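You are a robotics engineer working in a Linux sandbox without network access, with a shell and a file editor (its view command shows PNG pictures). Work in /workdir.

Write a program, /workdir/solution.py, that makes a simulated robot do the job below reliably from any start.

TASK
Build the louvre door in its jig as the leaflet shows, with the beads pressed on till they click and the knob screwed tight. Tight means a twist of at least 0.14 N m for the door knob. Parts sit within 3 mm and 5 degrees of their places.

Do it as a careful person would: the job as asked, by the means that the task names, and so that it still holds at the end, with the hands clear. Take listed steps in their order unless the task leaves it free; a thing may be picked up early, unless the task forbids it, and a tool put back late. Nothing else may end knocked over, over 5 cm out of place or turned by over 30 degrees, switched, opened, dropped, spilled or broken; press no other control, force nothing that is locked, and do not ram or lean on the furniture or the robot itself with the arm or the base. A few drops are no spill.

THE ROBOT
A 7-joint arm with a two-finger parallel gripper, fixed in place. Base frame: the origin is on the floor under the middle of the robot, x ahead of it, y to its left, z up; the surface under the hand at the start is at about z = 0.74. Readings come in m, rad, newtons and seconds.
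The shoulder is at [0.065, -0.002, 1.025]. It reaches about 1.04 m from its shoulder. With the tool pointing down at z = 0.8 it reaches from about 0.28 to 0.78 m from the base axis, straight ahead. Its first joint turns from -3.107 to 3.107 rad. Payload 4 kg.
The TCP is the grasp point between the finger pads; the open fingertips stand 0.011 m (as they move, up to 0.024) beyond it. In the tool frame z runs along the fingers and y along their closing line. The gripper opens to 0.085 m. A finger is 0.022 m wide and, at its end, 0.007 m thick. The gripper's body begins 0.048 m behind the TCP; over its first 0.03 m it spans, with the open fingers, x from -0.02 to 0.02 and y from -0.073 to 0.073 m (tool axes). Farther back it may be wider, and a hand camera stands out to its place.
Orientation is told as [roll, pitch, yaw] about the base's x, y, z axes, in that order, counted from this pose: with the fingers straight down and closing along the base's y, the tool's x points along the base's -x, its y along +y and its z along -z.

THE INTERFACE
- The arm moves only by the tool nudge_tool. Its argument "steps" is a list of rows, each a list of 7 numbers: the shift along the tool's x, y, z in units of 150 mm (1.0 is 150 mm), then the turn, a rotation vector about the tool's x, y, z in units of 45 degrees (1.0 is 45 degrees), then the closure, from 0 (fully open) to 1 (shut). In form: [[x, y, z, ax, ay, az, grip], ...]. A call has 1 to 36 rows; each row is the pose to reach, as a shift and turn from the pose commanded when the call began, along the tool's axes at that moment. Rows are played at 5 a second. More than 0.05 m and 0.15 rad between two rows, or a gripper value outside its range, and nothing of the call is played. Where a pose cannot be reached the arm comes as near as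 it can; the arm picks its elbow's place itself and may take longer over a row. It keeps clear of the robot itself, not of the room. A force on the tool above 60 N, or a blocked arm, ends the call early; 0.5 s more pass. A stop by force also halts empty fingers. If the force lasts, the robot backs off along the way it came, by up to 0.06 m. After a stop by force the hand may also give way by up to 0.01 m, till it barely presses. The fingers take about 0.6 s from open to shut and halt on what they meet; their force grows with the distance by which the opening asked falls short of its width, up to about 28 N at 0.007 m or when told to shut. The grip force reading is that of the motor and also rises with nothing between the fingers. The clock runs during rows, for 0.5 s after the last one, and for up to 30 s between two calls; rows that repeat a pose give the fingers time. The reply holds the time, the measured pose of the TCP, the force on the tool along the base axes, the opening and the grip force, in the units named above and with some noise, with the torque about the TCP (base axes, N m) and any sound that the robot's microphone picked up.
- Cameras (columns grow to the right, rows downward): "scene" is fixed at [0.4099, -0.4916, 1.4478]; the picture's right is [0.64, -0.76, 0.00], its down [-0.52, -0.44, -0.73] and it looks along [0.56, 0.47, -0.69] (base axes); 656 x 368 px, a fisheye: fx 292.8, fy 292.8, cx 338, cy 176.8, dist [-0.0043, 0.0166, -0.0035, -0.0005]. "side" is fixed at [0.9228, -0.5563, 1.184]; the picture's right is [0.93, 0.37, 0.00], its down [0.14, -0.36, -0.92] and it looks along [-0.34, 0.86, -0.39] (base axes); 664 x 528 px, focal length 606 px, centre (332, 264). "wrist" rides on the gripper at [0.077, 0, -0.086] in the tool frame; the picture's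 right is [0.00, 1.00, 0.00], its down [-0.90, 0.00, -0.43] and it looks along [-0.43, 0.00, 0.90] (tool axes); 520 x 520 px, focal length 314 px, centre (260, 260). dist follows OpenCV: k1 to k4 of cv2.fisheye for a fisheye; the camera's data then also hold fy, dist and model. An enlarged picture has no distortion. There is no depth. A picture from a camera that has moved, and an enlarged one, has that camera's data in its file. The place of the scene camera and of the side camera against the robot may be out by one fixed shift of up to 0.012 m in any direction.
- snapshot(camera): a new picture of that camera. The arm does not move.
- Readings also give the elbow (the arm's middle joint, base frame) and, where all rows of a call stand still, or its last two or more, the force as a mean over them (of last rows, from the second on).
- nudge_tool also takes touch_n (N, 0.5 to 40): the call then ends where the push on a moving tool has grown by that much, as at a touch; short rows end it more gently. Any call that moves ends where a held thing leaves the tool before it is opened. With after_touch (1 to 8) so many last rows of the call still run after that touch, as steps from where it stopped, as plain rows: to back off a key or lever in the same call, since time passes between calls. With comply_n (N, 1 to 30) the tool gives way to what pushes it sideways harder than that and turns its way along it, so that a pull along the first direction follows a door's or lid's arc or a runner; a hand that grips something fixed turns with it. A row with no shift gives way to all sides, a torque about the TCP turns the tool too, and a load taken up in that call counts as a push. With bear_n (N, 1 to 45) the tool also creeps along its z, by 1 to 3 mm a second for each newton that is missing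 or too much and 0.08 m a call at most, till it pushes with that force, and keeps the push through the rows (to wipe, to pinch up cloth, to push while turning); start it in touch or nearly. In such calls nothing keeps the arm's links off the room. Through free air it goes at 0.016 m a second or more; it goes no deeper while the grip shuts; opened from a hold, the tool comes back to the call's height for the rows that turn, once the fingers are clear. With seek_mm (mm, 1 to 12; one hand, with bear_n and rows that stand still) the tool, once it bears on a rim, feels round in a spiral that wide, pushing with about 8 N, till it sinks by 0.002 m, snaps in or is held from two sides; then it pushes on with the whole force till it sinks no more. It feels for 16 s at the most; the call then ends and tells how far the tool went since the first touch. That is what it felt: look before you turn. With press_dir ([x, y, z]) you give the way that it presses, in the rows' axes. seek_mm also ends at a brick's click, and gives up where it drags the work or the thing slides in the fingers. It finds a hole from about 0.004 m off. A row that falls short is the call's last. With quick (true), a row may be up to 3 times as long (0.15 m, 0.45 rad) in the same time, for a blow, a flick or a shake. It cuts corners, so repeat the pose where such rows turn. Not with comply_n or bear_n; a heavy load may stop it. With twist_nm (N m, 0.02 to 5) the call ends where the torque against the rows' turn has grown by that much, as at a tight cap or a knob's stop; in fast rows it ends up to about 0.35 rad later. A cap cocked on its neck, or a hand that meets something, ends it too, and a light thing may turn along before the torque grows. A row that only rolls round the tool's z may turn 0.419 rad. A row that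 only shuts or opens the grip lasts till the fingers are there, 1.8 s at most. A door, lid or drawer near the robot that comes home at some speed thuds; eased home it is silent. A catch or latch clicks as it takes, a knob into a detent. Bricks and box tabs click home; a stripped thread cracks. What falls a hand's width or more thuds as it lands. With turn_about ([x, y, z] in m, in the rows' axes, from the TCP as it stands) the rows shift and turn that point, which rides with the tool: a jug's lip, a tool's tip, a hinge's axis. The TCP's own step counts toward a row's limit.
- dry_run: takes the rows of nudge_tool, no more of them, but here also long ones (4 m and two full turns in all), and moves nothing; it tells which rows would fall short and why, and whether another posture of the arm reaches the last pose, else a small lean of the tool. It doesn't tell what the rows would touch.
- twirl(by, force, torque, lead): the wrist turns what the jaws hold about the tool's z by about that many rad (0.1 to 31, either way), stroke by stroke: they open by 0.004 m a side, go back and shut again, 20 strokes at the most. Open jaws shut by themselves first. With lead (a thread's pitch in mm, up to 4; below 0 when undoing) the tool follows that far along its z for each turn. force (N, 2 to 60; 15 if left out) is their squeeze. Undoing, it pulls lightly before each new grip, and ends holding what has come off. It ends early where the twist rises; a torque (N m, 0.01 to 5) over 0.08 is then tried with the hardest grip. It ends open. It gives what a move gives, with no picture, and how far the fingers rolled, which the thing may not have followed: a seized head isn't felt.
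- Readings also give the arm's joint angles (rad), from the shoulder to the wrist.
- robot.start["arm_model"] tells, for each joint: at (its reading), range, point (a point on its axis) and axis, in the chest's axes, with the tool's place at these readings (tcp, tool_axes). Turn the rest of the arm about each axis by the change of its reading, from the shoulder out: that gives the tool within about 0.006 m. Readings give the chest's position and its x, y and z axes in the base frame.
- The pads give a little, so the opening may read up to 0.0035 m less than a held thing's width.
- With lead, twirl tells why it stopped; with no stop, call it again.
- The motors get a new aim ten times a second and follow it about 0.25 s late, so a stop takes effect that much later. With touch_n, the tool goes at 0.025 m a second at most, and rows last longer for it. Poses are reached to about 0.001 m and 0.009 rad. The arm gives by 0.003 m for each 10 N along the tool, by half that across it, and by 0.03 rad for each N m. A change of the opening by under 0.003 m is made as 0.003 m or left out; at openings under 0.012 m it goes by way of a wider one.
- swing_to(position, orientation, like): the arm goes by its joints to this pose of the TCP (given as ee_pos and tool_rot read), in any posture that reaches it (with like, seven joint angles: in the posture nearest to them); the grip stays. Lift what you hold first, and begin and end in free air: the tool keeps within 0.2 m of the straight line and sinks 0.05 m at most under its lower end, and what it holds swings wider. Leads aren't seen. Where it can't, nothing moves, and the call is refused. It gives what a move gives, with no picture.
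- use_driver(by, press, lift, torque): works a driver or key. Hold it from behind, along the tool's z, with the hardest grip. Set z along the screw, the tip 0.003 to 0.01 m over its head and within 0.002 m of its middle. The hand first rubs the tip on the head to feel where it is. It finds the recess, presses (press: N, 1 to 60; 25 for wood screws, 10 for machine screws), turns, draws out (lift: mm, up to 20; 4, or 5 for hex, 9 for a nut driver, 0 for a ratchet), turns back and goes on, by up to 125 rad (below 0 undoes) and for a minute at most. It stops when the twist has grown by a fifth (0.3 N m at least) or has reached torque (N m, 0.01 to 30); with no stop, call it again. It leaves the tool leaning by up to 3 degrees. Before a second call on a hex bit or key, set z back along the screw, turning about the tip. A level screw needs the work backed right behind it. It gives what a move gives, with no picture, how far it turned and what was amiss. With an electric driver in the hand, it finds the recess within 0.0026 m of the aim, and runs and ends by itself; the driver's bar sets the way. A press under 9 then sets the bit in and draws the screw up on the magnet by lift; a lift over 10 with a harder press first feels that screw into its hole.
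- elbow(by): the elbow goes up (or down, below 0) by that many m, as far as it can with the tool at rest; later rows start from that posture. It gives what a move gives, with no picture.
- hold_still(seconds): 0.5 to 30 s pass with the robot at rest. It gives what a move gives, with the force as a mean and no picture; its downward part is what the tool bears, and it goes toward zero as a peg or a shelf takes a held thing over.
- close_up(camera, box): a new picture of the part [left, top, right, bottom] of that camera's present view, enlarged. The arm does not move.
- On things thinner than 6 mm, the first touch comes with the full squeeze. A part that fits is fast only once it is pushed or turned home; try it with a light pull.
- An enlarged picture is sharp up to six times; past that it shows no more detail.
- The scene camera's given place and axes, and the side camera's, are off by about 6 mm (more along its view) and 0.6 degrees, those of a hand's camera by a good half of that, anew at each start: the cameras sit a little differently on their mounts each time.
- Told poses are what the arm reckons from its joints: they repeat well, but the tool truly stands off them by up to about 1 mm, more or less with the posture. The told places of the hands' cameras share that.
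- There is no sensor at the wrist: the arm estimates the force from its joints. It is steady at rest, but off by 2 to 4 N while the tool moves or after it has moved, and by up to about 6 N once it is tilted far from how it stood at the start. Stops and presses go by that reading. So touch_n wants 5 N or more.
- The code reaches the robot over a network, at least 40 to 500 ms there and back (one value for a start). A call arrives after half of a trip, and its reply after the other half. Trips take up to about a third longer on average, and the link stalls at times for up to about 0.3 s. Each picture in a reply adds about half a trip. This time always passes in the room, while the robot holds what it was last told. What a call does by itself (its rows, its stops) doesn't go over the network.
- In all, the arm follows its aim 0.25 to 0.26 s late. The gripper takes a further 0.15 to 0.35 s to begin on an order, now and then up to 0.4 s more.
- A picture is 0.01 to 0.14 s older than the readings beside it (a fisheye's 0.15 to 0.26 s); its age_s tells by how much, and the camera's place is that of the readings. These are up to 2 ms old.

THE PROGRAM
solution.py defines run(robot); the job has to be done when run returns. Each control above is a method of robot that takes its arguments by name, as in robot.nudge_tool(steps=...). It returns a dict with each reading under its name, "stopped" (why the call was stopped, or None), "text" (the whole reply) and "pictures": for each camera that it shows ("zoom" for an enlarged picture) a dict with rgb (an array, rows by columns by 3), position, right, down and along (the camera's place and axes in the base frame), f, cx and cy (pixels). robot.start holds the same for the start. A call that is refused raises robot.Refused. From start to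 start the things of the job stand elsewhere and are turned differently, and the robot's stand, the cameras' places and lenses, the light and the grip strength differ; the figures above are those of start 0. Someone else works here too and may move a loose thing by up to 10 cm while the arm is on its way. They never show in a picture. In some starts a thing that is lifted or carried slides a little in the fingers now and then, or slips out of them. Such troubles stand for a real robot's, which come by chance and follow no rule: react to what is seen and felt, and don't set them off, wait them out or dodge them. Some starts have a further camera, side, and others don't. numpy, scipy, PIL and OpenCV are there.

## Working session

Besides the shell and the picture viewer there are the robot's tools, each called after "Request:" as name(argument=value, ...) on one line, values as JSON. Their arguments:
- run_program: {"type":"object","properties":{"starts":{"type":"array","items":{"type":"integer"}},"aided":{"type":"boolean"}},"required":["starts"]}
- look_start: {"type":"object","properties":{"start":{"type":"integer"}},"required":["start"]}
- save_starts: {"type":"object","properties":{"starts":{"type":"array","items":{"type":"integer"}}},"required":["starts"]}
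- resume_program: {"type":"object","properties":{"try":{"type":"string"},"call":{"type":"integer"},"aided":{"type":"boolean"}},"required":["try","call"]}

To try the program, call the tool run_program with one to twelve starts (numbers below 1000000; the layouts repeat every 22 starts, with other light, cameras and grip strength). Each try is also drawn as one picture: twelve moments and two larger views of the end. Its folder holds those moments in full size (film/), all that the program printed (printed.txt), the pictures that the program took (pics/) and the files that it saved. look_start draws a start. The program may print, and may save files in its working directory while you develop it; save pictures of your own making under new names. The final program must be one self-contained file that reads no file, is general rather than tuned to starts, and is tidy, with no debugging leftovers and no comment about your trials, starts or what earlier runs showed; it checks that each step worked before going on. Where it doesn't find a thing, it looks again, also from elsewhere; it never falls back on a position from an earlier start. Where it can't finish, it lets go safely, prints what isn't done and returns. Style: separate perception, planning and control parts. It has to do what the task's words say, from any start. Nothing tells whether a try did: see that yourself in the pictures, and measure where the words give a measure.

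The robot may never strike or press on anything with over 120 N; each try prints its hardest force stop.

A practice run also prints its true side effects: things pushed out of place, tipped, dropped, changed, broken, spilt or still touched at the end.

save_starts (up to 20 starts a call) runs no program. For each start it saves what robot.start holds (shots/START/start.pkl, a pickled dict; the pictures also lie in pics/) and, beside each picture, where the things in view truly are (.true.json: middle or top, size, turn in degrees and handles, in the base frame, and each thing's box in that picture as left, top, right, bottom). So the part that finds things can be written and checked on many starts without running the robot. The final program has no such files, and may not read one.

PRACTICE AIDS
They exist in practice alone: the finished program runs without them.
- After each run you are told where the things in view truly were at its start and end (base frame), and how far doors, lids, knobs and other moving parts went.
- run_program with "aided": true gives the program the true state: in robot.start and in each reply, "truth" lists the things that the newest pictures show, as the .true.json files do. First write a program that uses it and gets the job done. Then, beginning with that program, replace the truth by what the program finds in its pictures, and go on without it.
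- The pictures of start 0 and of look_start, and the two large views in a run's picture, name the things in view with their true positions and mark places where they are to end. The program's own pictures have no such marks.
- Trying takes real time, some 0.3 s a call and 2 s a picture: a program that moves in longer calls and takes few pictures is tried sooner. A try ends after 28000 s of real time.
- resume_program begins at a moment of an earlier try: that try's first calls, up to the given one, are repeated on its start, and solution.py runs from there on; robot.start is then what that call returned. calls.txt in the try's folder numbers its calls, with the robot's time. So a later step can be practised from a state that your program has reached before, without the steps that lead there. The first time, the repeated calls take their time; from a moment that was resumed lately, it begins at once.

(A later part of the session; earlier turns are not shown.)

```bash
cd /workdir && wc -l dev/src/*.py && cat dev/src/32_grips.py && cat tmp/g4.py
```

```text
   180 dev/src/00_head.py
    95 dev/src/10_kit.py
   241 dev/src/20_perception.py
   201 dev/src/22_fit.py
    62 dev/src/24_scene.py
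   204 dev/src/26_stray.py
   136 dev/src/30_planning.py
   194 dev/src/32_grips.py
   168 dev/src/40_control.py
   178 dev/src/50_lookout.py
   183 dev/src/52_handler.py
   283 dev/src/54_builder.py
  2125 total
# ---- grips ---------------------------------------------------------------------------

class Hold:
    """How a kind of part is taken. The best values come first in each list."""

    def __init__(self, places, lows, plays, lift, yaws=(0, 180), pitches=(0, 10, 20), sink=0):
        self.places = places            # along the part
        self.lows = lows                # height of the fingertips over its underside
        self.plays = plays              # by how much the fingers open wider than the part
        self.sink = sink                # how much deeper they then go, unless they touch down
        self.lift, self.yaws, self.pitches = lift, yaws, pitches

    def grips(self, stance, rough):
        """(cost, arguments of Grip), the cheapest first. Rough grips only serve to move a part to a better spot."""
        def either(*sizes):
            return sorted({sign * size for size in sizes for sign in (1, -1)})

        leans, best = itertools.product(either(*self.pitches), [0], [0]), self.pitches[0]
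        if rough:
            leans = itertools.product(either(*range(0, 71, 10)), either(0, 8, 16, 24), either(0, 12, 24))
        options = itertools.product(self.places, self.lows, self.plays, self.yaws, leans)
        lean = wrap(heading(stance.attitude[1:3, 1]), 90) / 2
        return sorted((abs(place) / 30 + self.lows.index(low) + 0.5 * self.plays.index(play) + abs(abs(pitch) - best) / 12
                       + abs(roll - lean) / 5 + abs(skew) / 8, (place, low, play, yaw, pitch, roll, skew))
                      for place, low, play, yaw, (pitch, roll, skew) in options
                      if low + stance.width * sin(abs(roll)) < 0.8 * stance.height)


ALL_ROUND = tuple(range(0, 360, 45))
HOLDS = {**dict.fromkeys(STILES, Hold((0, -20, 20, -40, 40, -65, 65), (14, 6, 23), (20, 12, 5, 30), 45)),
         RAIL: Hold((0, -25, 25, -50, 50, -70, 70), (14, 6, 23), (20, 10, 5, 32), 45),
         PEG: Hold((0,), (30,), (14, 8), 35, ALL_ROUND),
         SLAT: Hold((0, -15, 15, -30, 30), (21,), (9, 7, 4), 40),
         BEAD: Hold((-28, 28, -50, 50, -75, 75, -100, 100), (1.5, 3), (16, 9, 28, 5), 30),
         KNOB: Hold((0,), (10,), (20, 10, 5), 30, ALL_ROUND, [0])}
# The same for a part that lies on its side or upside down.
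FALLEN_HOLDS = {**dict.fromkeys((*STILES, RAIL), Hold((0, -25, 25, -50, 50), (16, 23, 30, 6), (14, 8, 4, 30), 45)),
                PEG: Hold((0, 5, -5, 12, -12), (0.7, 1.8), (14, 8, 4), 35, pitches=[40], sink=3),
                SLAT: Hold((0, -20, 20, -40, 40, -58, 58), (0.7, 1.8), (14, 8, 4), 40, sink=4),
                BEAD: Hold((-28, 28, -50, 50, -80, 80, -100, 100), (16, 1.5), (16, 9), 30),
                KNOB: Hold((0,), (3, 7), (20, 10, 5), 30, pitches=[40])}
BACK_OFF = 50.0                         # how far from a grip the hand stops for a last look
LEAST_ROOM = 0.6                        # between the fingers and anything else
LEAD = 45.0                             # from how far a part is brought to its goal, at the most


class Stance:
    """A part taken as standing on one of its sides, with a frame under its middle: z upward, y across the fingers."""

    def __init__(self, shape, pose, turning, shaky=False):
        self.shape, self.pose, self.shaky = shape, pose, shaky
        corners = apply(inv(turning), np.vstack(shape.pieces if shaky else shape.solids))
        low, high = corners.min(0), corners.max(0)
        self.attitude = shift(*-(low + high)[:2] / 2, -low[2]) @ inv(turning)       # the part's pose in that frame
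        self.width, self.height = (high - low)[1:]
        self.upright = self.attitude[2, 2] > 0.4
        self.hold = (HOLDS if self.upright else FALLEN_HOLDS)[shape]
        self.tipping = shape in (*STILES, RAIL, BEAD) and not self.upright          # it has to be rolled over an edge


def stances(thing):
    """The ways to regard a part for a grip, the most level one first. A bead that rests on its pins is shaky."""
    shape, pose = thing.shape, thing.pose
    if shape is BEAD and pose[2, 2] > 0.5 and (pose[2, 2] < 0.97 or pose[2, 3] < TABLE_Z + 9.5):
        return [Stance(shape, pose, turn(x=-heading(pose[2, [2, 1]])), shaky=True)]
    poses, turnings = [pose], [turn(x=angle) for angle in (0, 90, 180, 270)]
    if shape in (PEG, KNOB):
        turnings = [turn(), turn(y=90), turn(y=180) if shape is KNOB else turn(y=90) @ turn(z=90)]
    if shape in (PEG, SLAT):
        poses = [twin for twin in (pose, pose @ shift(z=shape.high[2]) @ turn(x=180)) if twin[2, 2] > -0.5]
    if shape is KNOB and pose[2, 2] < -0.9:
        poses = [pose @ turn(z=yaw) for yaw in ALL_ROUND[:4]]
    sides = sorted(itertools.product(poses, turnings), key=lambda side: -np.dot(*side)[2, 2].round(2))
    return [Stance(shape, *side) for side in sides if np.dot(*side)[2, 2] > 0.55]


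class Grip:
    """A way to take a part: the tool's pose in the part's frame, and the opening to come in with."""

    def __init__(self, stance, place, low, play, yaw, pitch, roll, skew):
        self.stance, self.opening = stance, stance.width + play
        self.play = 4 if stance.tipping else play       # for letting go
        axes = turn(x=roll) @ turn(z=yaw + skew) @ turn(y=pitch) @ DOWNWARD
        middle = low + stance.width / 2 * abs(axes[2, 1]) + 11 * abs(axes[2, 0])
        tool = shift(place, 0, middle) @ axes @ shift(z=-fingertip(stance.width))
        self.pose = inv(stance.attitude) @ tool
        self.grasp = inv(tool) @ shift(place) @ turn(z=skew) @ shift(-place) @ stance.attitude      # the part in the shut hand
        self.lift = apply(inv(tool), (0, 0, stance.hold.lift)) - inv(tool)[:3, 3]                   # in the tool frame

    def room(self, world, thing):
        """How clear of everything the hand keeps on its way into this grip; 0 where it cannot get there."""
        tool, hand, room = self.stance.pose @ self.pose, hand_points(self.opening), 50.0
        way_in = np.vstack([hand - (0, 0, back) for back in (6, 12, 18, 25, 32, 40, BACK_OFF)])
        for points in (hand_points(self.stance.width), hand, way_in):
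            room = min(room, world.clearance(apply(tool, points), [thing]))
            if room < LEAST_ROOM:
                return 0
        within_reach = reachable(tool) and reachable(tool @ shift(*self.lift), 2) and reachable(tool @ shift(z=-BACK_OFF))
        return within_reach * min(room, thing.shape.distance(apply(self.pose, hand)).min())

    def serves(self, world, thing, goal, rough):
        """Whether the hand can bring the part to this pose."""
        there = goal @ inv(self.grasp)
        before = [shift(z=25) @ there, there @ shift(z=-BACK_OFF)] if rough else [goal @ shift(z=LEAD) @ inv(self.grasp)]
        hand = hand_points(self.stance.width + rough * self.play)
        return all(map(reachable, [there, *before])) and world.clearance(apply(there, hand), [thing]) >= 0


def cheapest(options):
    """These (cost, pose) pairs in order."""
    return sorted(options, key=lambda option: option[0])


def choose_grip(world, thing, goals=None):
    """The best (grip, goal) for a part; goals(stance) lists (cost, pose). Without goals, it is to go to a better spot."""
    rough, best = goals is None, (np.inf, None, None)
    for stance in [stance for stance in stances(thing) if rough or not stance.shaky]:
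        options = cheapest(spots(world, thing, stance) if rough else goals(stance))
        for cost, arguments in stance.hold.grips(stance, rough):
            if not options or cost + options[0][0] + 2.5 * rough > best[0]:
                break
            grip = Grip(stance, *arguments)
            tool, room = stance.pose @ grip.pose, grip.room(world, thing)
            failures = sum(steps_between(tool, other, 25, 28) < 1 for other in thing.failed_grips)
            if room < LEAST_ROOM or failures > 1:
                continue
            cost += 3 * ramp(room, 5, 1) + 4 * failures + (polar(tool)[5] / 110) ** 2
            for extra, goal in options:
                total = cost + extra + (polar(goal @ inv(grip.grasp))[5] / 110) ** 2
                if total < best[0] and grip.serves(world, thing, goal, rough):
                    best = (total, grip, goal)
    return best[1:]


def spots(world, thing, stance):
    """(cost, pose) for setting a part down where it is easier to take, and as near to upright as the hand can turn it."""
    shape, attitudes = thing.shape, [stance.attitude]
    twists, yaws, count = ([0], ALL_ROUND, 5) if shape in (PEG, KNOB) else (range(-90, 91, 30), (0, 180), 20)
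    if stance.tipping:
        attitudes.insert(0, turn(x=-np.copysign(48, stance.attitude[2, 1])) @ stance.attitude)
    if shape in (PEG, KNOB) and not stance.upright:
        attitudes.insert(0, turn(y=90 if stance.attitude[2, 2] < -0.5 else 0))
    if shape is BEAD:
        places = [(abs(y) / 24, rest.pose @ shift(0, y, 12.2)) for rest in world.all(REST) for y in (0, 24, -24)]
    else:
        places = [(abs(radius - 620) / 60 + abs(twist) / 45, shift(*SHOULDER[:2], TABLE_Z) @ turn(z=azimuth) @ shift(radius) @ turn(z=twist))
                  for azimuth, radius, twist in grid(range(-80, 101, 6), range(460, 701, 60), twists)]
    options = []
    for rank, attitude in enumerate(attitudes):
        attitude = shift(z=-apply(attitude, np.vstack(shape.pieces))[:, 2].min()) @ attitude
        body, clear = apply(attitude, shape.skin()), []
        for cost, place in places:
            outline = apply(place, body)
            if shape is BEAD:
                room = 4 + world.clearance(outline, [thing, *world.all(REST)], floor=0)
            else:
                room = min(world.clearance(outline, [thing], floor=0), world.bare(outline))
            if room > 12:
                clear.append((cost + 5.5 * ramp(room, 45, 12) + 8 * rank, place))
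        options += [(cost, place @ turn(z=yaw) @ attitude) for cost, place in cheapest(clear)[:count] for yaw in yaws]
    return options


def choose_drag(world, thing):
    """Poses of the shut hand, from and to, that drag a part which cannot be gripped to where the fingers get at it."""
    body, stance = apply(thing.pose, thing.shape.surface()), stances(thing)[0]
    base = shift(*thing.middle[:2], body[:, 2].min()) @ turn(z=heading(np.dot(stance.pose, inv(stance.attitude))[:3, 0]))
    beside = np.outer((-1, 1), stance.width / 2 + np.array([3, 20])).ravel()
    fingers = [apply(base, grid((place - 11, place + 11), beside, (2, 12, 25, 40))) for place in stance.hold.places]
    allowed, shifts = min(world.clearance(body, [thing], floor=0), 0) - 2, []
    inset = np.clip(inside(world.table, thing.middle) - 10, 15, 45)
    for direction in np.arange(0, 360, 1.5):
        for distance in range(10, 200, 10):
            way = shift(*distance * np.dot(base, turn(z=direction))[:3, 0])
            if world.clearance(apply(way, body), [thing], floor=0) < allowed - distance / 60:     # walls guide it a little
                break
            if distance % 20 == 0 and inside(world.table, apply(way, thing.middle)) > inset:
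                room = max(world.clearance(apply(way, points), [thing], floor=0) for points in fingers)
                shifts.append((distance / 20 - min(room, 30), way))
    hands = []
    for along, across, twist in grid((0, 20, -20, 45, -45, 62, -62), (0, 2, -2, 5, -5), (0, 90, 180, 270)):
        local = apply(inv(base @ shift(along, across)), body)
        under = local[(abs(local[:, :2]) < 7).all(1), 2]
        hands += [base @ shift(along, across, under.max()) @ turn(z=twist) @ DOWNWARD @ shift(z=-fingertip(0))] if len(under) else []
    loose = [other for other in world.loose(*STILES, RAIL, BEAD, KNOB) if other is not thing]

    def clear(pose):
        points = apply(pose, hand_points(0))
        return reachable(pose) and world.clearance(points, [thing], floor=0) > 1.5 and clearance(points, loose, floor=0) > 6

    for (_, way), hand in itertools.product(cheapest(shifts), filter(clear, hands)):
        if all(map(clear, straight(hand, way @ hand, 8)[::-1])):
            return hand, way @ hand
    raise Setback(f'no way to take the {thing.shape.name}')
import sys,re; sys.path.insert(0,'/workdir/dev')
from viz import *
import prog
from multiprocessing import Pool
_gi=Grip.__init__
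def gi(s,a,*args): _gi(s,a,*args); s.args=tuple(map(float,args))
Grip.__init__=gi
def setup(key,move=None):
    run,k=key.split('.'); run=run if '_' in run else '029_start'+run
    L,X=pickle.load(open(f'/workdir/runs/{run}/log.pkl','rb')); del L
    h=X['hunts'][int(k)]; w=World(); w.table=X['table']; J=X['J']
    c=pickle.load(open(f'/workdir/runs/{run}/ckpt.pkl','rb'))[0]['clutter']; w.clutter=c if isinstance(c,cKDTree) else cKDTree(c)
    for n,p in h['known']:
        t=w.add(SHAPES[n],p); l=apply(inv(J),t.middle)
        if abs(l[0])<170 and abs(l[1])<110 and n not in('jig','fences'): w.fitted[len(w.fitted)]=t
    t=w.add(SHAPES[h['name']],h['pose']); t.astray=True
    return w,t,J
def goals_for(w,t,J):
    if t.shape is SLAT:
        n=sum(o.shape is SLAT for o in w.fitted.values()); free={k:J@s for k,s in enumerate(SLOTS) if k>=n}
        def goals(stance):
            slot, ways = (min(free), ((19.5, 0), (8, 0))) if stance.upright else (max(free), ((12, 0), (8, 0), (7, 8)))
            return [goal for rank, (depth, flatter) in enumerate(ways) for goal in both_ways(free[slot] @ turn(x=flatter) @ shift(z=-depth), 3 * rank)]
        return goals
    if t.shape is PEG: return all_round(J@shift(147,88,3))
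    if t.shape is KNOB: return all_round(J@shift(0,-101,36))
def plan(w,t,J):
    t0=time.time(); g,goal=choose_grip(w,t,goals_for(w,t,J)); how='direct'
    if not g: g,goal=choose_grip(w,t); how='rough'
    s=f"at={apply(inv(J),t.middle).round()} up={t.pose[2,:3].round(2)} "
    if g: return s+f"{how} {g.args} w={g.stance.width:.0f} -> {apply(inv(J)@goal,t.shape.middle).round()} up={goal[2,:3].round(2)} t={time.time()-t0:.0f}",None
    t1=time.time()
    try: a,b=choose_drag(w,t); return s+f"t={t1-t0:.0f} drag {difference(J,a).round()} -> {difference(J,b)[:3].round()} t={time.time()-t1:.0f}",b@inv(a)
    except Setback as e: return s+f"t={t1-t0:.0f} {e}",None
def one(key):
    w,t,J=setup(key); out=[]
    for _ in range(3):
        s,way=plan(w,t,J); out.append(f'{key} {t.shape.name} {s}')
        if way is None: break
        t.pose=shift(*0.7*way[:3,3])@t.pose
    return '\n'.join(out)
if __name__=='__main__':
    with Pool(2) as p:
        for s in p.imap(one,sys.argv[1:]): print(s,flush=True)
```

```bash
cd /workdir && cat dev/src/00_head.py dev/src/10_kit.py dev/src/30_planning.py
```

```text
"""Builds the louvre door in its jig: stiles, rails, pegs, slats, beads and knob.

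Lengths are in millimetres, angles in degrees, forces in newtons and poses are 4 x 4 matrices.
Each part has its x along its length and its z up, and is gripped across its y.
The jig's x runs to the robot's right, its y away from the robot, and z = 0 is the top of its board.

Sections: geometry, the kit, perception, planning, control, the job.
"""
import collections
import functools
import itertools
import re

import cv2
import numpy as np
from scipy.ndimage import gaussian_filter1d
from scipy.optimize import least_squares
from scipy.spatial import ConvexHull, cKDTree
from scipy.spatial.transform import Rotation

TABLE_Z = 740.0


class Setback(Exception):
    """A step has not worked out."""


class Dropped(Setback):
    """The part has left the hand, at about this position."""

    def __init__(self, name, position):
        super().__init__(f'the {name} has slipped out of the fingers')
        self.position = position


# ======================================================================================
# Geometry
# ======================================================================================

def frame(position=(0, 0, 0), axes=np.eye(3)):
    pose = np.eye(4)
    pose[:3, :3], pose[:3, 3] = axes, position
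    return pose


def shift(x=0.0, y=0.0, z=0.0):
    return frame((x, y, z))


def turn(x=0.0, y=0.0, z=0.0):
    """The rotation with this rotation vector."""
    return frame(axes=Rotation.from_rotvec([x, y, z], degrees=True).as_matrix())


def offset(six):
    return shift(*six[:3]) @ turn(*six[3:])


def difference(start, end):
    """The six numbers for which start @ offset(six) is end."""
    step = inv(start) @ end
    return np.r_[step[:3, 3], Rotation.from_matrix(step[:3, :3]).as_rotvec(degrees=True)]


def inv(pose):
    return frame(-pose[:3, :3].T @ pose[:3, 3], pose[:3, :3].T)


def apply(pose, points):
    return np.asarray(points, float) @ pose[:3, :3].T + pose[:3, 3]


def norm(vectors):
    return np.linalg.norm(vectors, axis=-1)


def heading(vector):
    return np.degrees(np.arctan2(vector[1], vector[0]))


def wrap(angle, period=360):
    return (angle + period / 2) % period - period / 2


def sin(angle):
    return np.sin(np.radians(angle))


def ramp(values, zero, one):
    return np.clip((values - zero) / (one - zero), 0, 1)


def grid(*axes):
    return np.array(list(itertools.product(*axes)), float)


def span(low, high, step):
    return np.linspace(low, high, int(np.ceil(abs(high - low) / step)) + 1)


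def box(x, y, z):
    """Corners of a box; each argument is a (low, high) pair or a half size."""
    return grid(*[(-side, side) if np.isscalar(side) else side for side in (x, y, z)])


def lathe(*profile, centre=(0, 0)):
    """Corners of a round body about z with this profile of (radius, z) pairs."""
    angles = np.radians(np.arange(0, 360, 12))
    return np.array([(centre[0] + r * np.cos(a), centre[1] + r * np.sin(a), z) for r, z in profile for a in angles])


class Shape:
    """A rigid body made of convex solids, with notch edges on its top and round spots on its top or underside."""

    def __init__(self, name, solids, spots=(), notches=(), extras=()):
        self.name = name
        self.solids = list(solids)      # these give the outline in a picture
        self.spots = list(spots)        # (centre, radius, +1 if bright or -1 if dark)
        self.notches = list(notches)    # (start, end, direction of the darker side)
        self.pieces = (*solids, *extras)
        self.planes = [np.unique(ConvexHull(piece).equations.round(5), axis=0) for piece in self.pieces]
        corners = np.vstack(self.pieces)
        self.low, self.high = corners.min(0), corners.max(0)
        self.middle = (np.vstack(solids).min(0) + np.vstack(solids).max(0)) / 2

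    def distance(self, points):
        """A lower bound of each point's distance from the body; negative inside."""
        return np.min([(points @ p[:, :3].T + p[:, 3]).max(1) for p in self.planes], axis=0)

    def skin(self, step=15):
        """Points on the boxes round the body's solids."""
        points = []
        for solid in self.pieces:
            inside = grid(*[span(a, b, step) for a, b in zip(solid.min(0), solid.max(0))])
            points.append(inside[((inside == solid.min(0)) | (inside == solid.max(0))).any(1)])
        return np.vstack(points)

    def surface(self):
        """Points on the body itself."""
        skin = self.skin(4)
        return np.vstack([skin[self.distance(skin) < 0.5], *self.pieces])


class Thing:
    """A shape at a pose in the base frame."""

    def __init__(self, shape, pose):
        self.shape, self.pose = shape, pose
        self.astray = False             # it may lie anyhow, not as it was laid out
        self.tries = 0                  # how often it has been chosen
        self.failed_grips = []          # poses of the tool at which it could not be taken

    @property
    def position(self):
        return self.pose[:3, 3]

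    @property
    def middle(self):
        return apply(self.pose, self.shape.middle)

    def aligned_with(self, pose, distance, angle):
        """Whether it lies near this pose, with its z along that pose's z one way or the other."""
        return norm(self.middle - apply(pose, self.shape.middle)) < distance and norm(np.cross(self.pose[:3, 2], pose[:3, 2])) < sin(angle)


def clearance(points, things, floor=TABLE_Z):
    """How far these points keep from the things and from the height of the floor under them (50 at the most)."""
    least = min(50.0, points[:, 2].min() - floor)
    for thing in things:
        local, reach = apply(inv(thing.pose), points), max(least, 0)
        local = local[((local > thing.shape.low - reach) & (local < thing.shape.high + reach)).all(1)]
        if len(local):
            least = min(least, thing.shape.distance(local).min())
    return least


def inside(corners, points):
    """How far each point lies inside the polygon with these corners, seen from above."""
    sides = ConvexHull(corners).equations
    return -(points[..., :2] @ sides[:, :2].T + sides[:, 2]).max(-1)
# ======================================================================================
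# The kit and the hand
# ======================================================================================

BOARD = 12.0                            # thickness of the jig's board
STILE_Y, RAIL_X = 88.0, 147.0           # middles of the stiles and rails in the jig
SLOT_X = 10.2 + 26.0 * np.arange(-4, 5)  # middles of the slots' mouths along a stile
PIN_X, PIN_Y = 90.0, 9.5                # a bead's pins on a stile, y towards the slots
STUD_Y = -13.0
BEAD_ROLL = 36.0                        # how a bead leans that lies on its pins and on one edge
SLOT_DEPTH = 33.6                       # from a slot's mouth to its bottom, at 45 degrees


def stile_shape(name, side):
    """A stile with its slots towards `side` (+1 or -1 along y); z = 0 is its underside."""
    spots = [((x, 0, 15), 4.25, -1) for x in (-RAIL_X, RAIL_X)]
    spots += [((x, side * PIN_Y, 30), 2.75, -1) for x in (-PIN_X, PIN_X)]
    notches = []
    for x in SLOT_X:
        notches.append(((x - 5.45, side * 15, 30), (x - 5.45, side * 21, 30), (1, 0, 0)))
        notches.append(((x - 4.5, side * 14, 30), (x + 2, side * 14, 30), (0, side, 0)))
    stud = [lathe((3, 30), (3, 42), centre=(0, STUD_Y))] if side > 0 else []
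    return Shape(name, [box(168, 22, (0, 15)), box(126, 22, (0, 30))], spots, notches, stud)


KNOB_STILE = stile_shape('knob stile', 1)
PLAIN_STILE = stile_shape('plain stile', -1)
STILES = (KNOB_STILE, PLAIN_STILE)
RAIL = Shape('rail', [box(110, 21, (15, 30)), box(66, 21, (0, 30))],
             spots=[((x, 0, 30), 4.25, -1) for x in (-STILE_Y, STILE_Y)])
PEG = Shape('peg', [lathe((3, 0), (4, 1.5), (4, 40.5), (3, 42))])
SLAT = Shape('slat', [np.vstack([box(73.5, 3, (1.5, 28.5)), box(73.5, 1.5, (0, 30))])])
BEAD = Shape('bead', [box(125, 12, (0, 8))], spots=[((x, 0, -7), 2.3, 1) for x in (-PIN_X, PIN_X)],
             extras=[lathe((2.5, -7), (2.5, 0), centre=(x, 0)) for x in (-PIN_X, PIN_X)])
KNOB = Shape('knob', [lathe((9, 0), (9, 0.8), (7.5, 7.5)), lathe((7.5, 7.5), (7.5, 12)),
                      lathe((7.5, 12), (16, 18), (16, 27.5), (14.8, 28.3), (8, 30.6), (1, 32))], spots=[((0, 0, 0), 3, -1)])

JIG = Shape('jig', [box(195, 136.5, (-BOARD, 0))], extras=[box(116, 65.6, (0, 3))],
            spots=[((sx * x, sy * y, 10.1), 3.0, 1)
                   for x, y in ((138.4, 120.4), (178.4, 80.4)) for sx in (-1, 1) for sy in (-1, 1)])
FENCES = Shape('fences', [box(157, (110.4, 129), (0, 10)), box(157, (-129, -110.4), (0, 10)),
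                          box((168.4, 187), 99, (0, 10)), box((-187, -168.4), 99, (0, 10))])
RACK = Shape('slat rack', [box(62, 121, (0, 8)), box((45, 55), 122, (0, 24)), box((-55, -45), 122, (0, 24))])
BLOCK = Shape('peg block', [box(32, 32, (0, 18))])
REST = Shape('bead rest', [box(65, 41, (0, 5)), box((55, 65), 41, (0, 12)), box((-65, -55), 41, (0, 12))])
LEAFLET = Shape('leaflet', [np.vstack([box(212, (0, 190), (0, 4)), box(212, (142, 152), (270, 278))])])
PEG_HOLES = grid((-18, 18), (-18, 18))
RACK_Y = 26.0 * np.arange(-4, 5)
SLOTS = [shift(x, 0, 30) @ turn(y=45) @ turn(z=90) for x in SLOT_X]      # a slat at each slot's mouth, in the jig
CONTENTS = {RACK: (SLAT, [shift(0, y, 15) for y in RACK_Y]), BLOCK: (PEG, [shift(x, y, 6) for x, y in PEG_HOLES])}
# Where parts sink into other things: (that thing, the part, its poses there).
SEATS = [*((holder, *contents) for holder, contents in CONTENTS.items()),
         (JIG, SLAT, [slot @ shift(z=-SLOT_DEPTH) for slot in SLOTS]),
         (JIG, PEG, [shift(x, y, 15) for x, y in grid((-RAIL_X, RAIL_X), (-STILE_Y, STILE_Y))]),
         (KNOB_STILE, BEAD, [shift(0, PIN_Y, 30)]), (PLAIN_STILE, BEAD, [shift(0, -PIN_Y, 30)]),
         (KNOB_STILE, KNOB, [shift(0, STUD_Y, 36)])]
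KNOB_WIDTH = 32.0

CAMERA_MOUNT = shift(76.7, 0, -86) @ turn(y=-25.5) @ turn(z=90)
FULL_GAP = 85.0


def slot_side(stile):
    return 1 if stile is KNOB_STILE else -1


def fingertip(gap):
    """How far the fingertips stand beyond the TCP at this opening."""
    return 24.2 - 57 * (1 - np.sqrt(1 - ((gap / 2 - 5.5) / 57) ** 2))


def finger_solids(gap):
    """Pads, their backing, the links and the palm, in the tool frame."""
    half, tip = gap / 2, fingertip(gap)
    finger = [box(12, (half, half + 8.5), (tip - 38, tip + 1)),
              box(10, (half + 2, half + 15), (tip - 38, tip - 4)),
              np.vstack([box(18, (half + 1.5, half + 15), (tip - 50, tip - 38)), box(18, (8, 21), (-82, -74))]),
              np.vstack([box(10, (half + 8, half + 35), (tip - 56, tip - 40)), box(10, (50, 75), (-90, -73))])]
    return finger + [solid * (1, -1, 1) for solid in finger] + [box(20, 28, (-80, -50.5))]


@functools.lru_cache
def hand_points(gap):
    """Points on the outside of the hand, its camera and the wrist, in the tool frame."""
    half, tip = gap / 2, fingertip(gap)
    pad = grid((-11, -5.5, 0, 5.5, 11), (half, half + 7.5), (tip, tip - 6, tip - 12, tip - 24))
    backing = grid((-9, 0, 9), [half + 14], (tip - 5, tip - 12, tip - 24))
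    links = grid((-19, -10, 0, 10, 19), (half + 8, half + 16), [tip - 37])
    elbows = np.vstack([grid((-13, -4, 4, 13), half + np.array([22, 28, 34]), [tip - 41]),
                        grid((-13, 13), [half + 34], [tip - 52]), grid((-9, 9), [74], (-74, -90))])
    finger = np.vstack([pad, backing, links, elbows])
    boxes = [box(20, 20, (-75, -48)), box((-66, -38), 19, (-110, -64)), box((62, 104), 22, (-110, -72)),
             grid((83, 104), (-14, -7, 0, 7, 14), [-72]), box((45, 95), 46, (-170, -125))]
    wrist = lathe(*[(47, z) for z in (-90, -130, -170, -220, -270, -320)])[::3]
    return np.vstack([finger, finger * (1, -1, 1), *boxes, wrist])
# ======================================================================================
# Planning
# ======================================================================================

SHOULDER = np.array([60.0, 0.0, 1025.0])
UPPER_ARM, FOREARM, HAND = 420.8, 314.3, 309.5
DOWNWARD = turn(x=180)                  # the tool pointing down, its camera towards +x


def polar(pose):
    """A pose as azimuth, radius and height about the shoulder, the tool's lean (two numbers) and its twist."""
    away = pose[:3, 3] - SHOULDER
    axes = turn(z=-heading(away)) @ frame(axes=pose[:3, :3])
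    hinge = np.cross((0, 0, -1), axes[:3, 2])
    lean = hinge / max(norm(hinge), 1e-9) * np.degrees(np.arctan2(norm(hinge), -axes[2, 2]))
    return np.array([heading(away), norm(away[:2]), pose[2, 3], *lean[:2], heading((turn(*-lean) @ axes)[:2, 0])])


def from_polar(values):
    azimuth, radius, height, lean_x, lean_y, twist = values
    return (shift(*SHOULDER[:2]) @ turn(z=azimuth) @ shift(radius, 0, height)
            @ turn(lean_x, lean_y) @ turn(z=twist) @ DOWNWARD)


def reachable(pose, slack=6.0):
    """Whether the arm gets there with its elbow up, its wrist bent down and no joint at its end."""
    wrist = pose[:3, 3] - HAND * pose[:3, 2] - SHOULDER
    distance = norm(wrist)
    if not 270 < distance < UPPER_ARM + FOREARM - slack or norm(wrist[:2]) < 215:
        return False
    bend = np.arccos((FOREARM ** 2 + distance ** 2 - UPPER_ARM ** 2) / (2 * FOREARM * distance))
    forearm = turn(z=heading(wrist)) @ turn(y=np.degrees(bend - np.arcsin(wrist[2] / distance)))
    ahead, _, upward = pose[:3, 2] @ forearm[:3, :3]
    return ahead > np.cos(np.radians(114 - slack / 3)) and upward < -sin(slack) and abs(polar(pose)[5]) < 150


def steps_between(start, end, length, angle):
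    step = difference(start, end)
    return max(norm(step[:3]) / length, norm(step[3:]) / angle)


def straight(start, end, length, angle=5.0):
    """Poses along the straight way, without its start."""
    count = max(1, int(np.ceil(steps_between(start, end, length, angle))))
    return [start @ offset(difference(start, end) * k / count) for k in range(1, count + 1)]


def sweep(stations, length=42.0, angle=6.5):
    """Poses along the way through these polar stations, starting and ending gently."""
    fine = [a + (b - a) * t for a, b in zip(stations, stations[1:]) for t in np.arange(10) / 10] + [stations[-1]]
    poses = [from_polar(values) for values in fine]
    way = np.cumsum([0] + [steps_between(a, b, length, angle) + 1e-6 for a, b in zip(poses, poses[1:])])
    count = int(np.ceil(way[-1])) + 2
    pace = np.minimum(np.minimum(np.arange(1, count + 1), np.arange(count, 0, -1)) / 3 + 1 / 6, 1)
    marks = np.cumsum(pace) / pace.sum() * way[-1]
    return [from_polar([np.interp(mark, way, column) for column in np.array(fine).T]) for mark in marks]


class World:
    """What is known to stand on the table."""

    def __init__(self):
        self.things = []
        self.fitted = {}                # those that are in the door, by their places
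        self.table = None               # the corners of its top
        self.clutter = None             # a search tree of the places on it where something unknown stands

    def all(self, *shapes):
        return [thing for thing in self.things if thing.shape in shapes]

    def loose(self, *shapes):
        return [thing for thing in self.all(*shapes) if thing not in self.fitted.values()]

    def add(self, shape, pose):
        self.things.append(Thing(shape, pose))
        return self.things[-1]

    def others(self, thing):
        return [other for other in self.things if other is not thing]

    def identities(self, thing):
        """The shapes that a loose thing may have, the likelier first: the two stiles look much alike."""
        alike = sorted(STILES, key=lambda shape: shape is not thing.shape) if thing.shape in STILES else [thing.shape]
        return [shape for shape in alike if shape.name not in self.fitted]

    def seats(self, thing):
        """The poses in slots and holes that are free for this part."""
        poses = [holder.pose @ place for shape, part, places in SEATS if part is thing.shape
                 for holder in self.all(shape) for place in places]
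        return [pose for pose in poses
                if not any(other.aligned_with(pose, 15, 20) for other in self.others(thing) if other.shape is thing.shape)]

    def bare(self, points):
        """How far these points keep from the table's edge and from the clutter, seen from above."""
        margin = inside(self.table, points).min()
        return min(margin, self.clutter.query(points[:, :2])[0].min()) if margin > 0 else margin

    def clearance(self, points, ignore=(), floor=TABLE_Z):
        return clearance(points, [thing for thing in self.things if thing not in ignore], floor)

    def route(self, start, twist, goal, body, laden):
        """The lowest clear way for these points of the tool frame; `twist` is the last joint's angle.

        A laden hand keeps away from the table's edge if it can.
        """
        first, last = polar(start), polar(goal)
        first[5] = twist + wrap(first[5] - twist)
        room = [self.clearance(apply(pose, body)) for pose in (start, goal)]
        if room[1] < 1:
            raise Setback('the place to go to is taken')
        ways = [[first, last]]
        for lean, rise, radius in itertools.product((1, 0.5, 0), (0, 25, 60, 120, 200, 300), (1000, 620, 520, 420, 330)):
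            top = max(first[2], last[2]) + rise
            turning = [np.r_[end[0], min(end[1], radius), top, lean * end[3:5], end[5]] for end in (first, last)]
            ways.append([first, *turning, last])
        for detours in np.random.default_rng(0).uniform(-1, 1, (200, 2, 6)) * (12, 160, 80, 0, 0, 20) + (0, -90, 80, 0, 0, 0):
            ways.append([first, *([first, last] + detours), last])
        inset = min(120, *inside(self.table, np.array([start[:3, 3], goal[:3, 3]]))) - 10 if laden else None
        for (margin, wary), stations in itertools.product(((14, laden), (6, laden), (2, False)), ways):
            needed, poses = min(margin, min(room) - 1.5), sweep(stations, 20, 4)
            if wary and inside(self.table, np.array(poses)[:, :3, 3]).min() < inset:
                continue
            if all((abs(first[5]) > 145 or reachable(pose, 1)) and self.clearance(apply(pose, body)) >= needed for pose in poses):
                return sweep(stations)
        raise Setback('no clear way')

    def viewpoint(self, target, distance, yaw, gap, lean=0.0, slant=10.0, tilt=0.0):
        """A clear tool pose from which the camera sees the target, `slant` degrees off the tool's axis."""
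        azimuth = heading(target - SHOULDER)
        for more, farther, aside in itertools.product((0, 8, 16, 24, 32, 42, 52), (0, 50), (0, 180, 90, -90)):
            axes = turn(z=azimuth) @ turn(y=-lean - more) @ turn(z=yaw + aside - azimuth) @ turn(y=tilt) @ DOWNWARD
            ray = (distance + farther) * np.array([-np.sin(np.radians(slant)), 0, np.cos(np.radians(slant))])
            pose = shift(*target) @ axes @ shift(*-(ray + CAMERA_MOUNT[:3, 3]))
            if reachable(pose, 12) and self.clearance(apply(pose, hand_points(gap))) > 18:
                return pose
        raise Setback('no place to look from')
```

```bash
cd /workdir && cat dev/src/52_handler.py
```

```text
# ======================================================================================
# The job: taking, carrying and leaving parts
# ======================================================================================

IN_HAND = (3, 0.3, 2, 0.4, 3, 0.3)      # how far a part may sit off its planned place in the hand
GAUGED = (3, 0.3, 0.05, 0.1, 0.01, 0.3)  # the same once its height and pitch have been felt
UNTILTED = (3, 1, 2, 0.01, 0.01, 0.01)  # the same for a part whose tilt does not show


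class Handler:
    """Takes parts up, brings them somewhere and lets go of them."""

    def __init__(self, arm, world, lookout):
        self.arm, self.world, self.lookout = arm, world, lookout
        self.taken = None               # the part last taken, at the pose where it lay
        self.grip = None                # how it was taken

    @property
    def part_pose(self):
        return self.arm.pose @ self.arm.held.pose

    def tool_for(self, part_pose):
        return part_pose @ inv(self.arm.held.pose)

    def gap_fits(self):
        """Whether the fingers stand as far apart as they should round the part."""
        return -3 < self.arm.gap - self.grip.stance.width < 6

    def fetch(self, thing, goals):
        """Takes a part so that it can be set at one of its goals, and returns that one; moves it first if need be."""
        for _ in range(5):
            grip, goal = choose_grip(self.world, thing, goals)
            if grip:
                self.take(thing, grip)
                return goal
            grip, spot = choose_grip(self.world, thing)
            if grip:
                self.take(thing, grip)
                self.leave(spot)
                thing.astray = thing.shape not in PATTERNS or spot[2, 2] < 0.7
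            elif thing.tries > 1 and stances(thing) and not self.hemmed_in(thing):
                self.drag(thing)
            else:
                thing.tries += 3 * thing.astray
                break
            self.lookout.locate(thing)
        raise Setback(f'no way to take the {thing.shape.name}')

    def hemmed_in(self, thing):
        """Whether another part of its kind, not yet tried, lies so close that it had better be taken first."""
        fresh = [other for other in self.world.loose(thing.shape) if not other.tries]
        return clearance(apply(thing.pose, thing.shape.skin()), fresh, floor=0) < 18

    def drag(self, thing):
        """Draws a part out of a tight place with the shut fingertips on its top, until they catch or slide off."""
        arm, (start, end) = self.arm, choose_drag(self.world, thing)
        arm.set_gap(0)
        arm.travel(self.world, shift(z=25) @ start)
        thing.astray = True
        if arm.touch(shift(z=-12) @ start, force=6):
            top = arm.aim
            for pose in straight(top, end @ inv(start) @ top, 25):
                arm.bear(9, shift(z=arm.aim[2, 3] - top[2, 3]) @ pose)
                if norm(arm.force[:2]) > 16 or arm.pose[2, 3] < top[2, 3] - 4:
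                    break
            thing.pose = shift(*(arm.aim - start)[:2, 3]) @ thing.pose
        arm.withdraw(shift(z=40) @ arm.aim)

    def last_look(self, thing):
        """Checks from just over a part that it still lies as it did, and corrects its pose."""
        views, freedom, base = [self.arm.look()], (3, 3, 0.2, 0.05, 0.05, 1.5), inv(self.grip.stance.attitude)
        if thing.shape in (PEG, KNOB):
            views.append(self.arm.close_up(views[0], apply(thing.pose, np.vstack(thing.shape.solids))))
        if thing.shape in (PEG, KNOB) and self.grip.stance.upright:
            freedom = (1, 1, 0.05, 1.5, 1.5, 0.001) if thing.shape is PEG else (2, 2, 0.05, 0.05, 0.05, 0.001)
        if thing.shape is PEG or thing.astray:
            for view in views:
                view.depth, _ = render(view, self.world.others(thing))
        thing.astray |= thing.shape not in PATTERNS      # should the grip fail, only a hunt can find it again
        guesses = [thing.pose @ base @ shift(x, y) @ inv(base) for x, y in ((0, 0), *ring(4, 4))]
        fit = first_good_fit(views, thing.shape, guesses, freedom, screens=self.world.all(LEAFLET), pivot=base)
        if fit.support() < 0.6:
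            raise Setback(f'the {thing.shape.name} is no longer where it was')
        thing.pose = fit.pose

    def take(self, thing, grip):
        arm, shape, self.grip = self.arm, thing.shape, grip
        thing.pose = grip.stance.pose
        arm.set_gap(grip.opening)
        arm.travel(self.world, thing.pose @ grip.pose @ shift(z=-BACK_OFF))
        self.last_look(thing)
        tool = thing.pose @ grip.pose
        arm.touch(tool @ shift(z=20 - BACK_OFF), tool, shift(z=-grip.stance.hold.sink) @ tool, force=9, step=5)
        arrived = difference(tool, arm.pose)[2] > -2.5
        if arrived:
            arm.set_gap(0)
        if not (arrived and self.gap_fits()):
            thing.failed_grips.append(tool)
            arm.set_gap(grip.opening)
            arm.withdraw(tool @ shift(z=-BACK_OFF))
            raise Setback(f'the fingers have missed the {shape.name}' if arrived else f'something is in the way at the {shape.name}')
        self.world.things.remove(thing)
        self.taken, arm.held = thing, Thing(shape, inv(tool) @ shift(z=tool[2, 3] - arm.pose[2, 3]) @ tool @ grip.grasp)
        arm.line(arm.aim @ shift(*grip.lift), 8)

    def lose(self, position):
        """Notes that the part has fallen from this position."""
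        self.taken.pose, self.taken.astray = shift(*position[:2], TABLE_Z) @ turn(z=heading(self.arm.aim[:3, 1]) + 90), True
        self.world.things.append(self.taken)

    def hover(self, part_pose, *marks, freedom=IN_HAND):
        """Brings the part to a pose and checks its place in the hand; returns pictures, with close-ups of the marks."""
        arm = self.arm
        arm.travel(self.world, self.tool_for(part_pose))
        views = [arm.look()]
        views += [arm.close_up(views[0], points) for points in marks]
        base = inv(self.grip.stance.attitude)
        pivot = base @ shift(*inv(arm.held.pose @ base)[:3, 3] - (0, 0, 12))
        slips = grid((0, 5, 10) if freedom[2] > 1 else [0], (0, -5, 5, -10, 10) if freedom[4] > 1 else [0])
        guesses = [views[0].hand @ arm.held.pose @ pivot @ shift(z=-down) @ turn(y=pitch) @ inv(pivot) for down, pitch in slips]
        best = first_good_fit(views, arm.held.shape, guesses, freedom, pivot=pivot)
        if best.support() < 0.5:
            raise Setback(f'the {arm.held.shape.name} does not sit as it should in the fingers')
        arm.held.pose = inv(views[0].hand) @ best.pose
        return views

    def stand_on(self, place):
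        """Stands the part on a level surface for a moment, which levels it in the fingers and tells its height there."""
        arm, attitude = self.arm, self.grip.stance.attitude
        arm.travel(self.world, self.tool_for(shift(z=18) @ place @ attitude))
        touched = arm.touch(self.tool_for(shift(z=-12) @ place @ attitude), force=8)
        step = difference(place, self.part_pose @ inv(attitude))
        if touched:
            arm.held.pose = inv(arm.pose) @ place @ offset(step * (1, 1, 0, 1, 0, 1)) @ attitude
        arm.line(shift(z=15) @ arm.aim)
        if not touched:
            raise Setback(f'the {arm.held.shape.name} does not sit as it should in the fingers')

    def hand_over(self):
        """Counts the part among the things on the table again, as astray until it has been checked."""
        thing = self.taken
        thing.pose, thing.astray, self.arm.held = self.part_pose, True, None
        self.world.things.append(thing)
        return thing

    def let_go(self, play=12, rise=BACK_OFF, push=None):
        """Opens the hand and draws it back, after a level push if one is given."""
        arm, thing = self.arm, self.hand_over()
        arm.set_gap(arm.gap + play)
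        if push is not None:
            arm.line(shift(*push) @ arm.aim, 4, rest=0)
        arm.withdraw(arm.aim @ shift(z=-rise))
        return thing

    def leave(self, spot):
        """Sets the part down; where it comes to stand on an edge, the upper finger pushes it over."""
        arm, astray, stance = self.arm, self.taken.astray, self.grip.stance
        arm.travel(self.world, self.tool_for(shift(z=25) @ spot))
        arm.touch(self.tool_for(shift(z=-35) @ spot), force=6)
        push = 26 * (spot @ inv(stance.attitude))[:2, 2] if stance.tipping else None
        self.let_go(self.grip.play, push=push).astray = astray

    def put_back(self):
        """Sets the part down where it lay, or on a free spot if it had only strayed there."""
        world, thing = self.world, self.taken
        strayed = thing.astray and not any(thing.aligned_with(seat, 15, 10) for seat in world.seats(thing))
        free = cheapest(spots(world, thing, self.grip.stance)) if strayed else []
        self.leave(next((spot for _, spot in free if self.grip.serves(world, thing, spot, rough=True)), thing.pose))

    def upright_at(self, point, gap):
        """The tool pointing down, turned as it is now, with its fingertips at this point."""
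        return shift(*point) @ turn(z=heading(self.arm.aim[:3, 1]) + 90) @ DOWNWARD @ shift(z=-fingertip(gap))

    def press(self, point, force, over=25):
        """Presses on a point with the shut fingertips, coming from `over` it; returns how far above it they end."""
        arm, tool = self.arm, self.upright_at(point, 0)
        arm.set_gap(0)
        arm.travel(self.world, shift(z=over) @ tool)
        if arm.touch(shift(z=-12) @ tool) and force:
            arm.bear(force)
        height = arm.pose[2, 3] - tool[2, 3]
        arm.withdraw(shift(z=over) @ tool)
        return height
```

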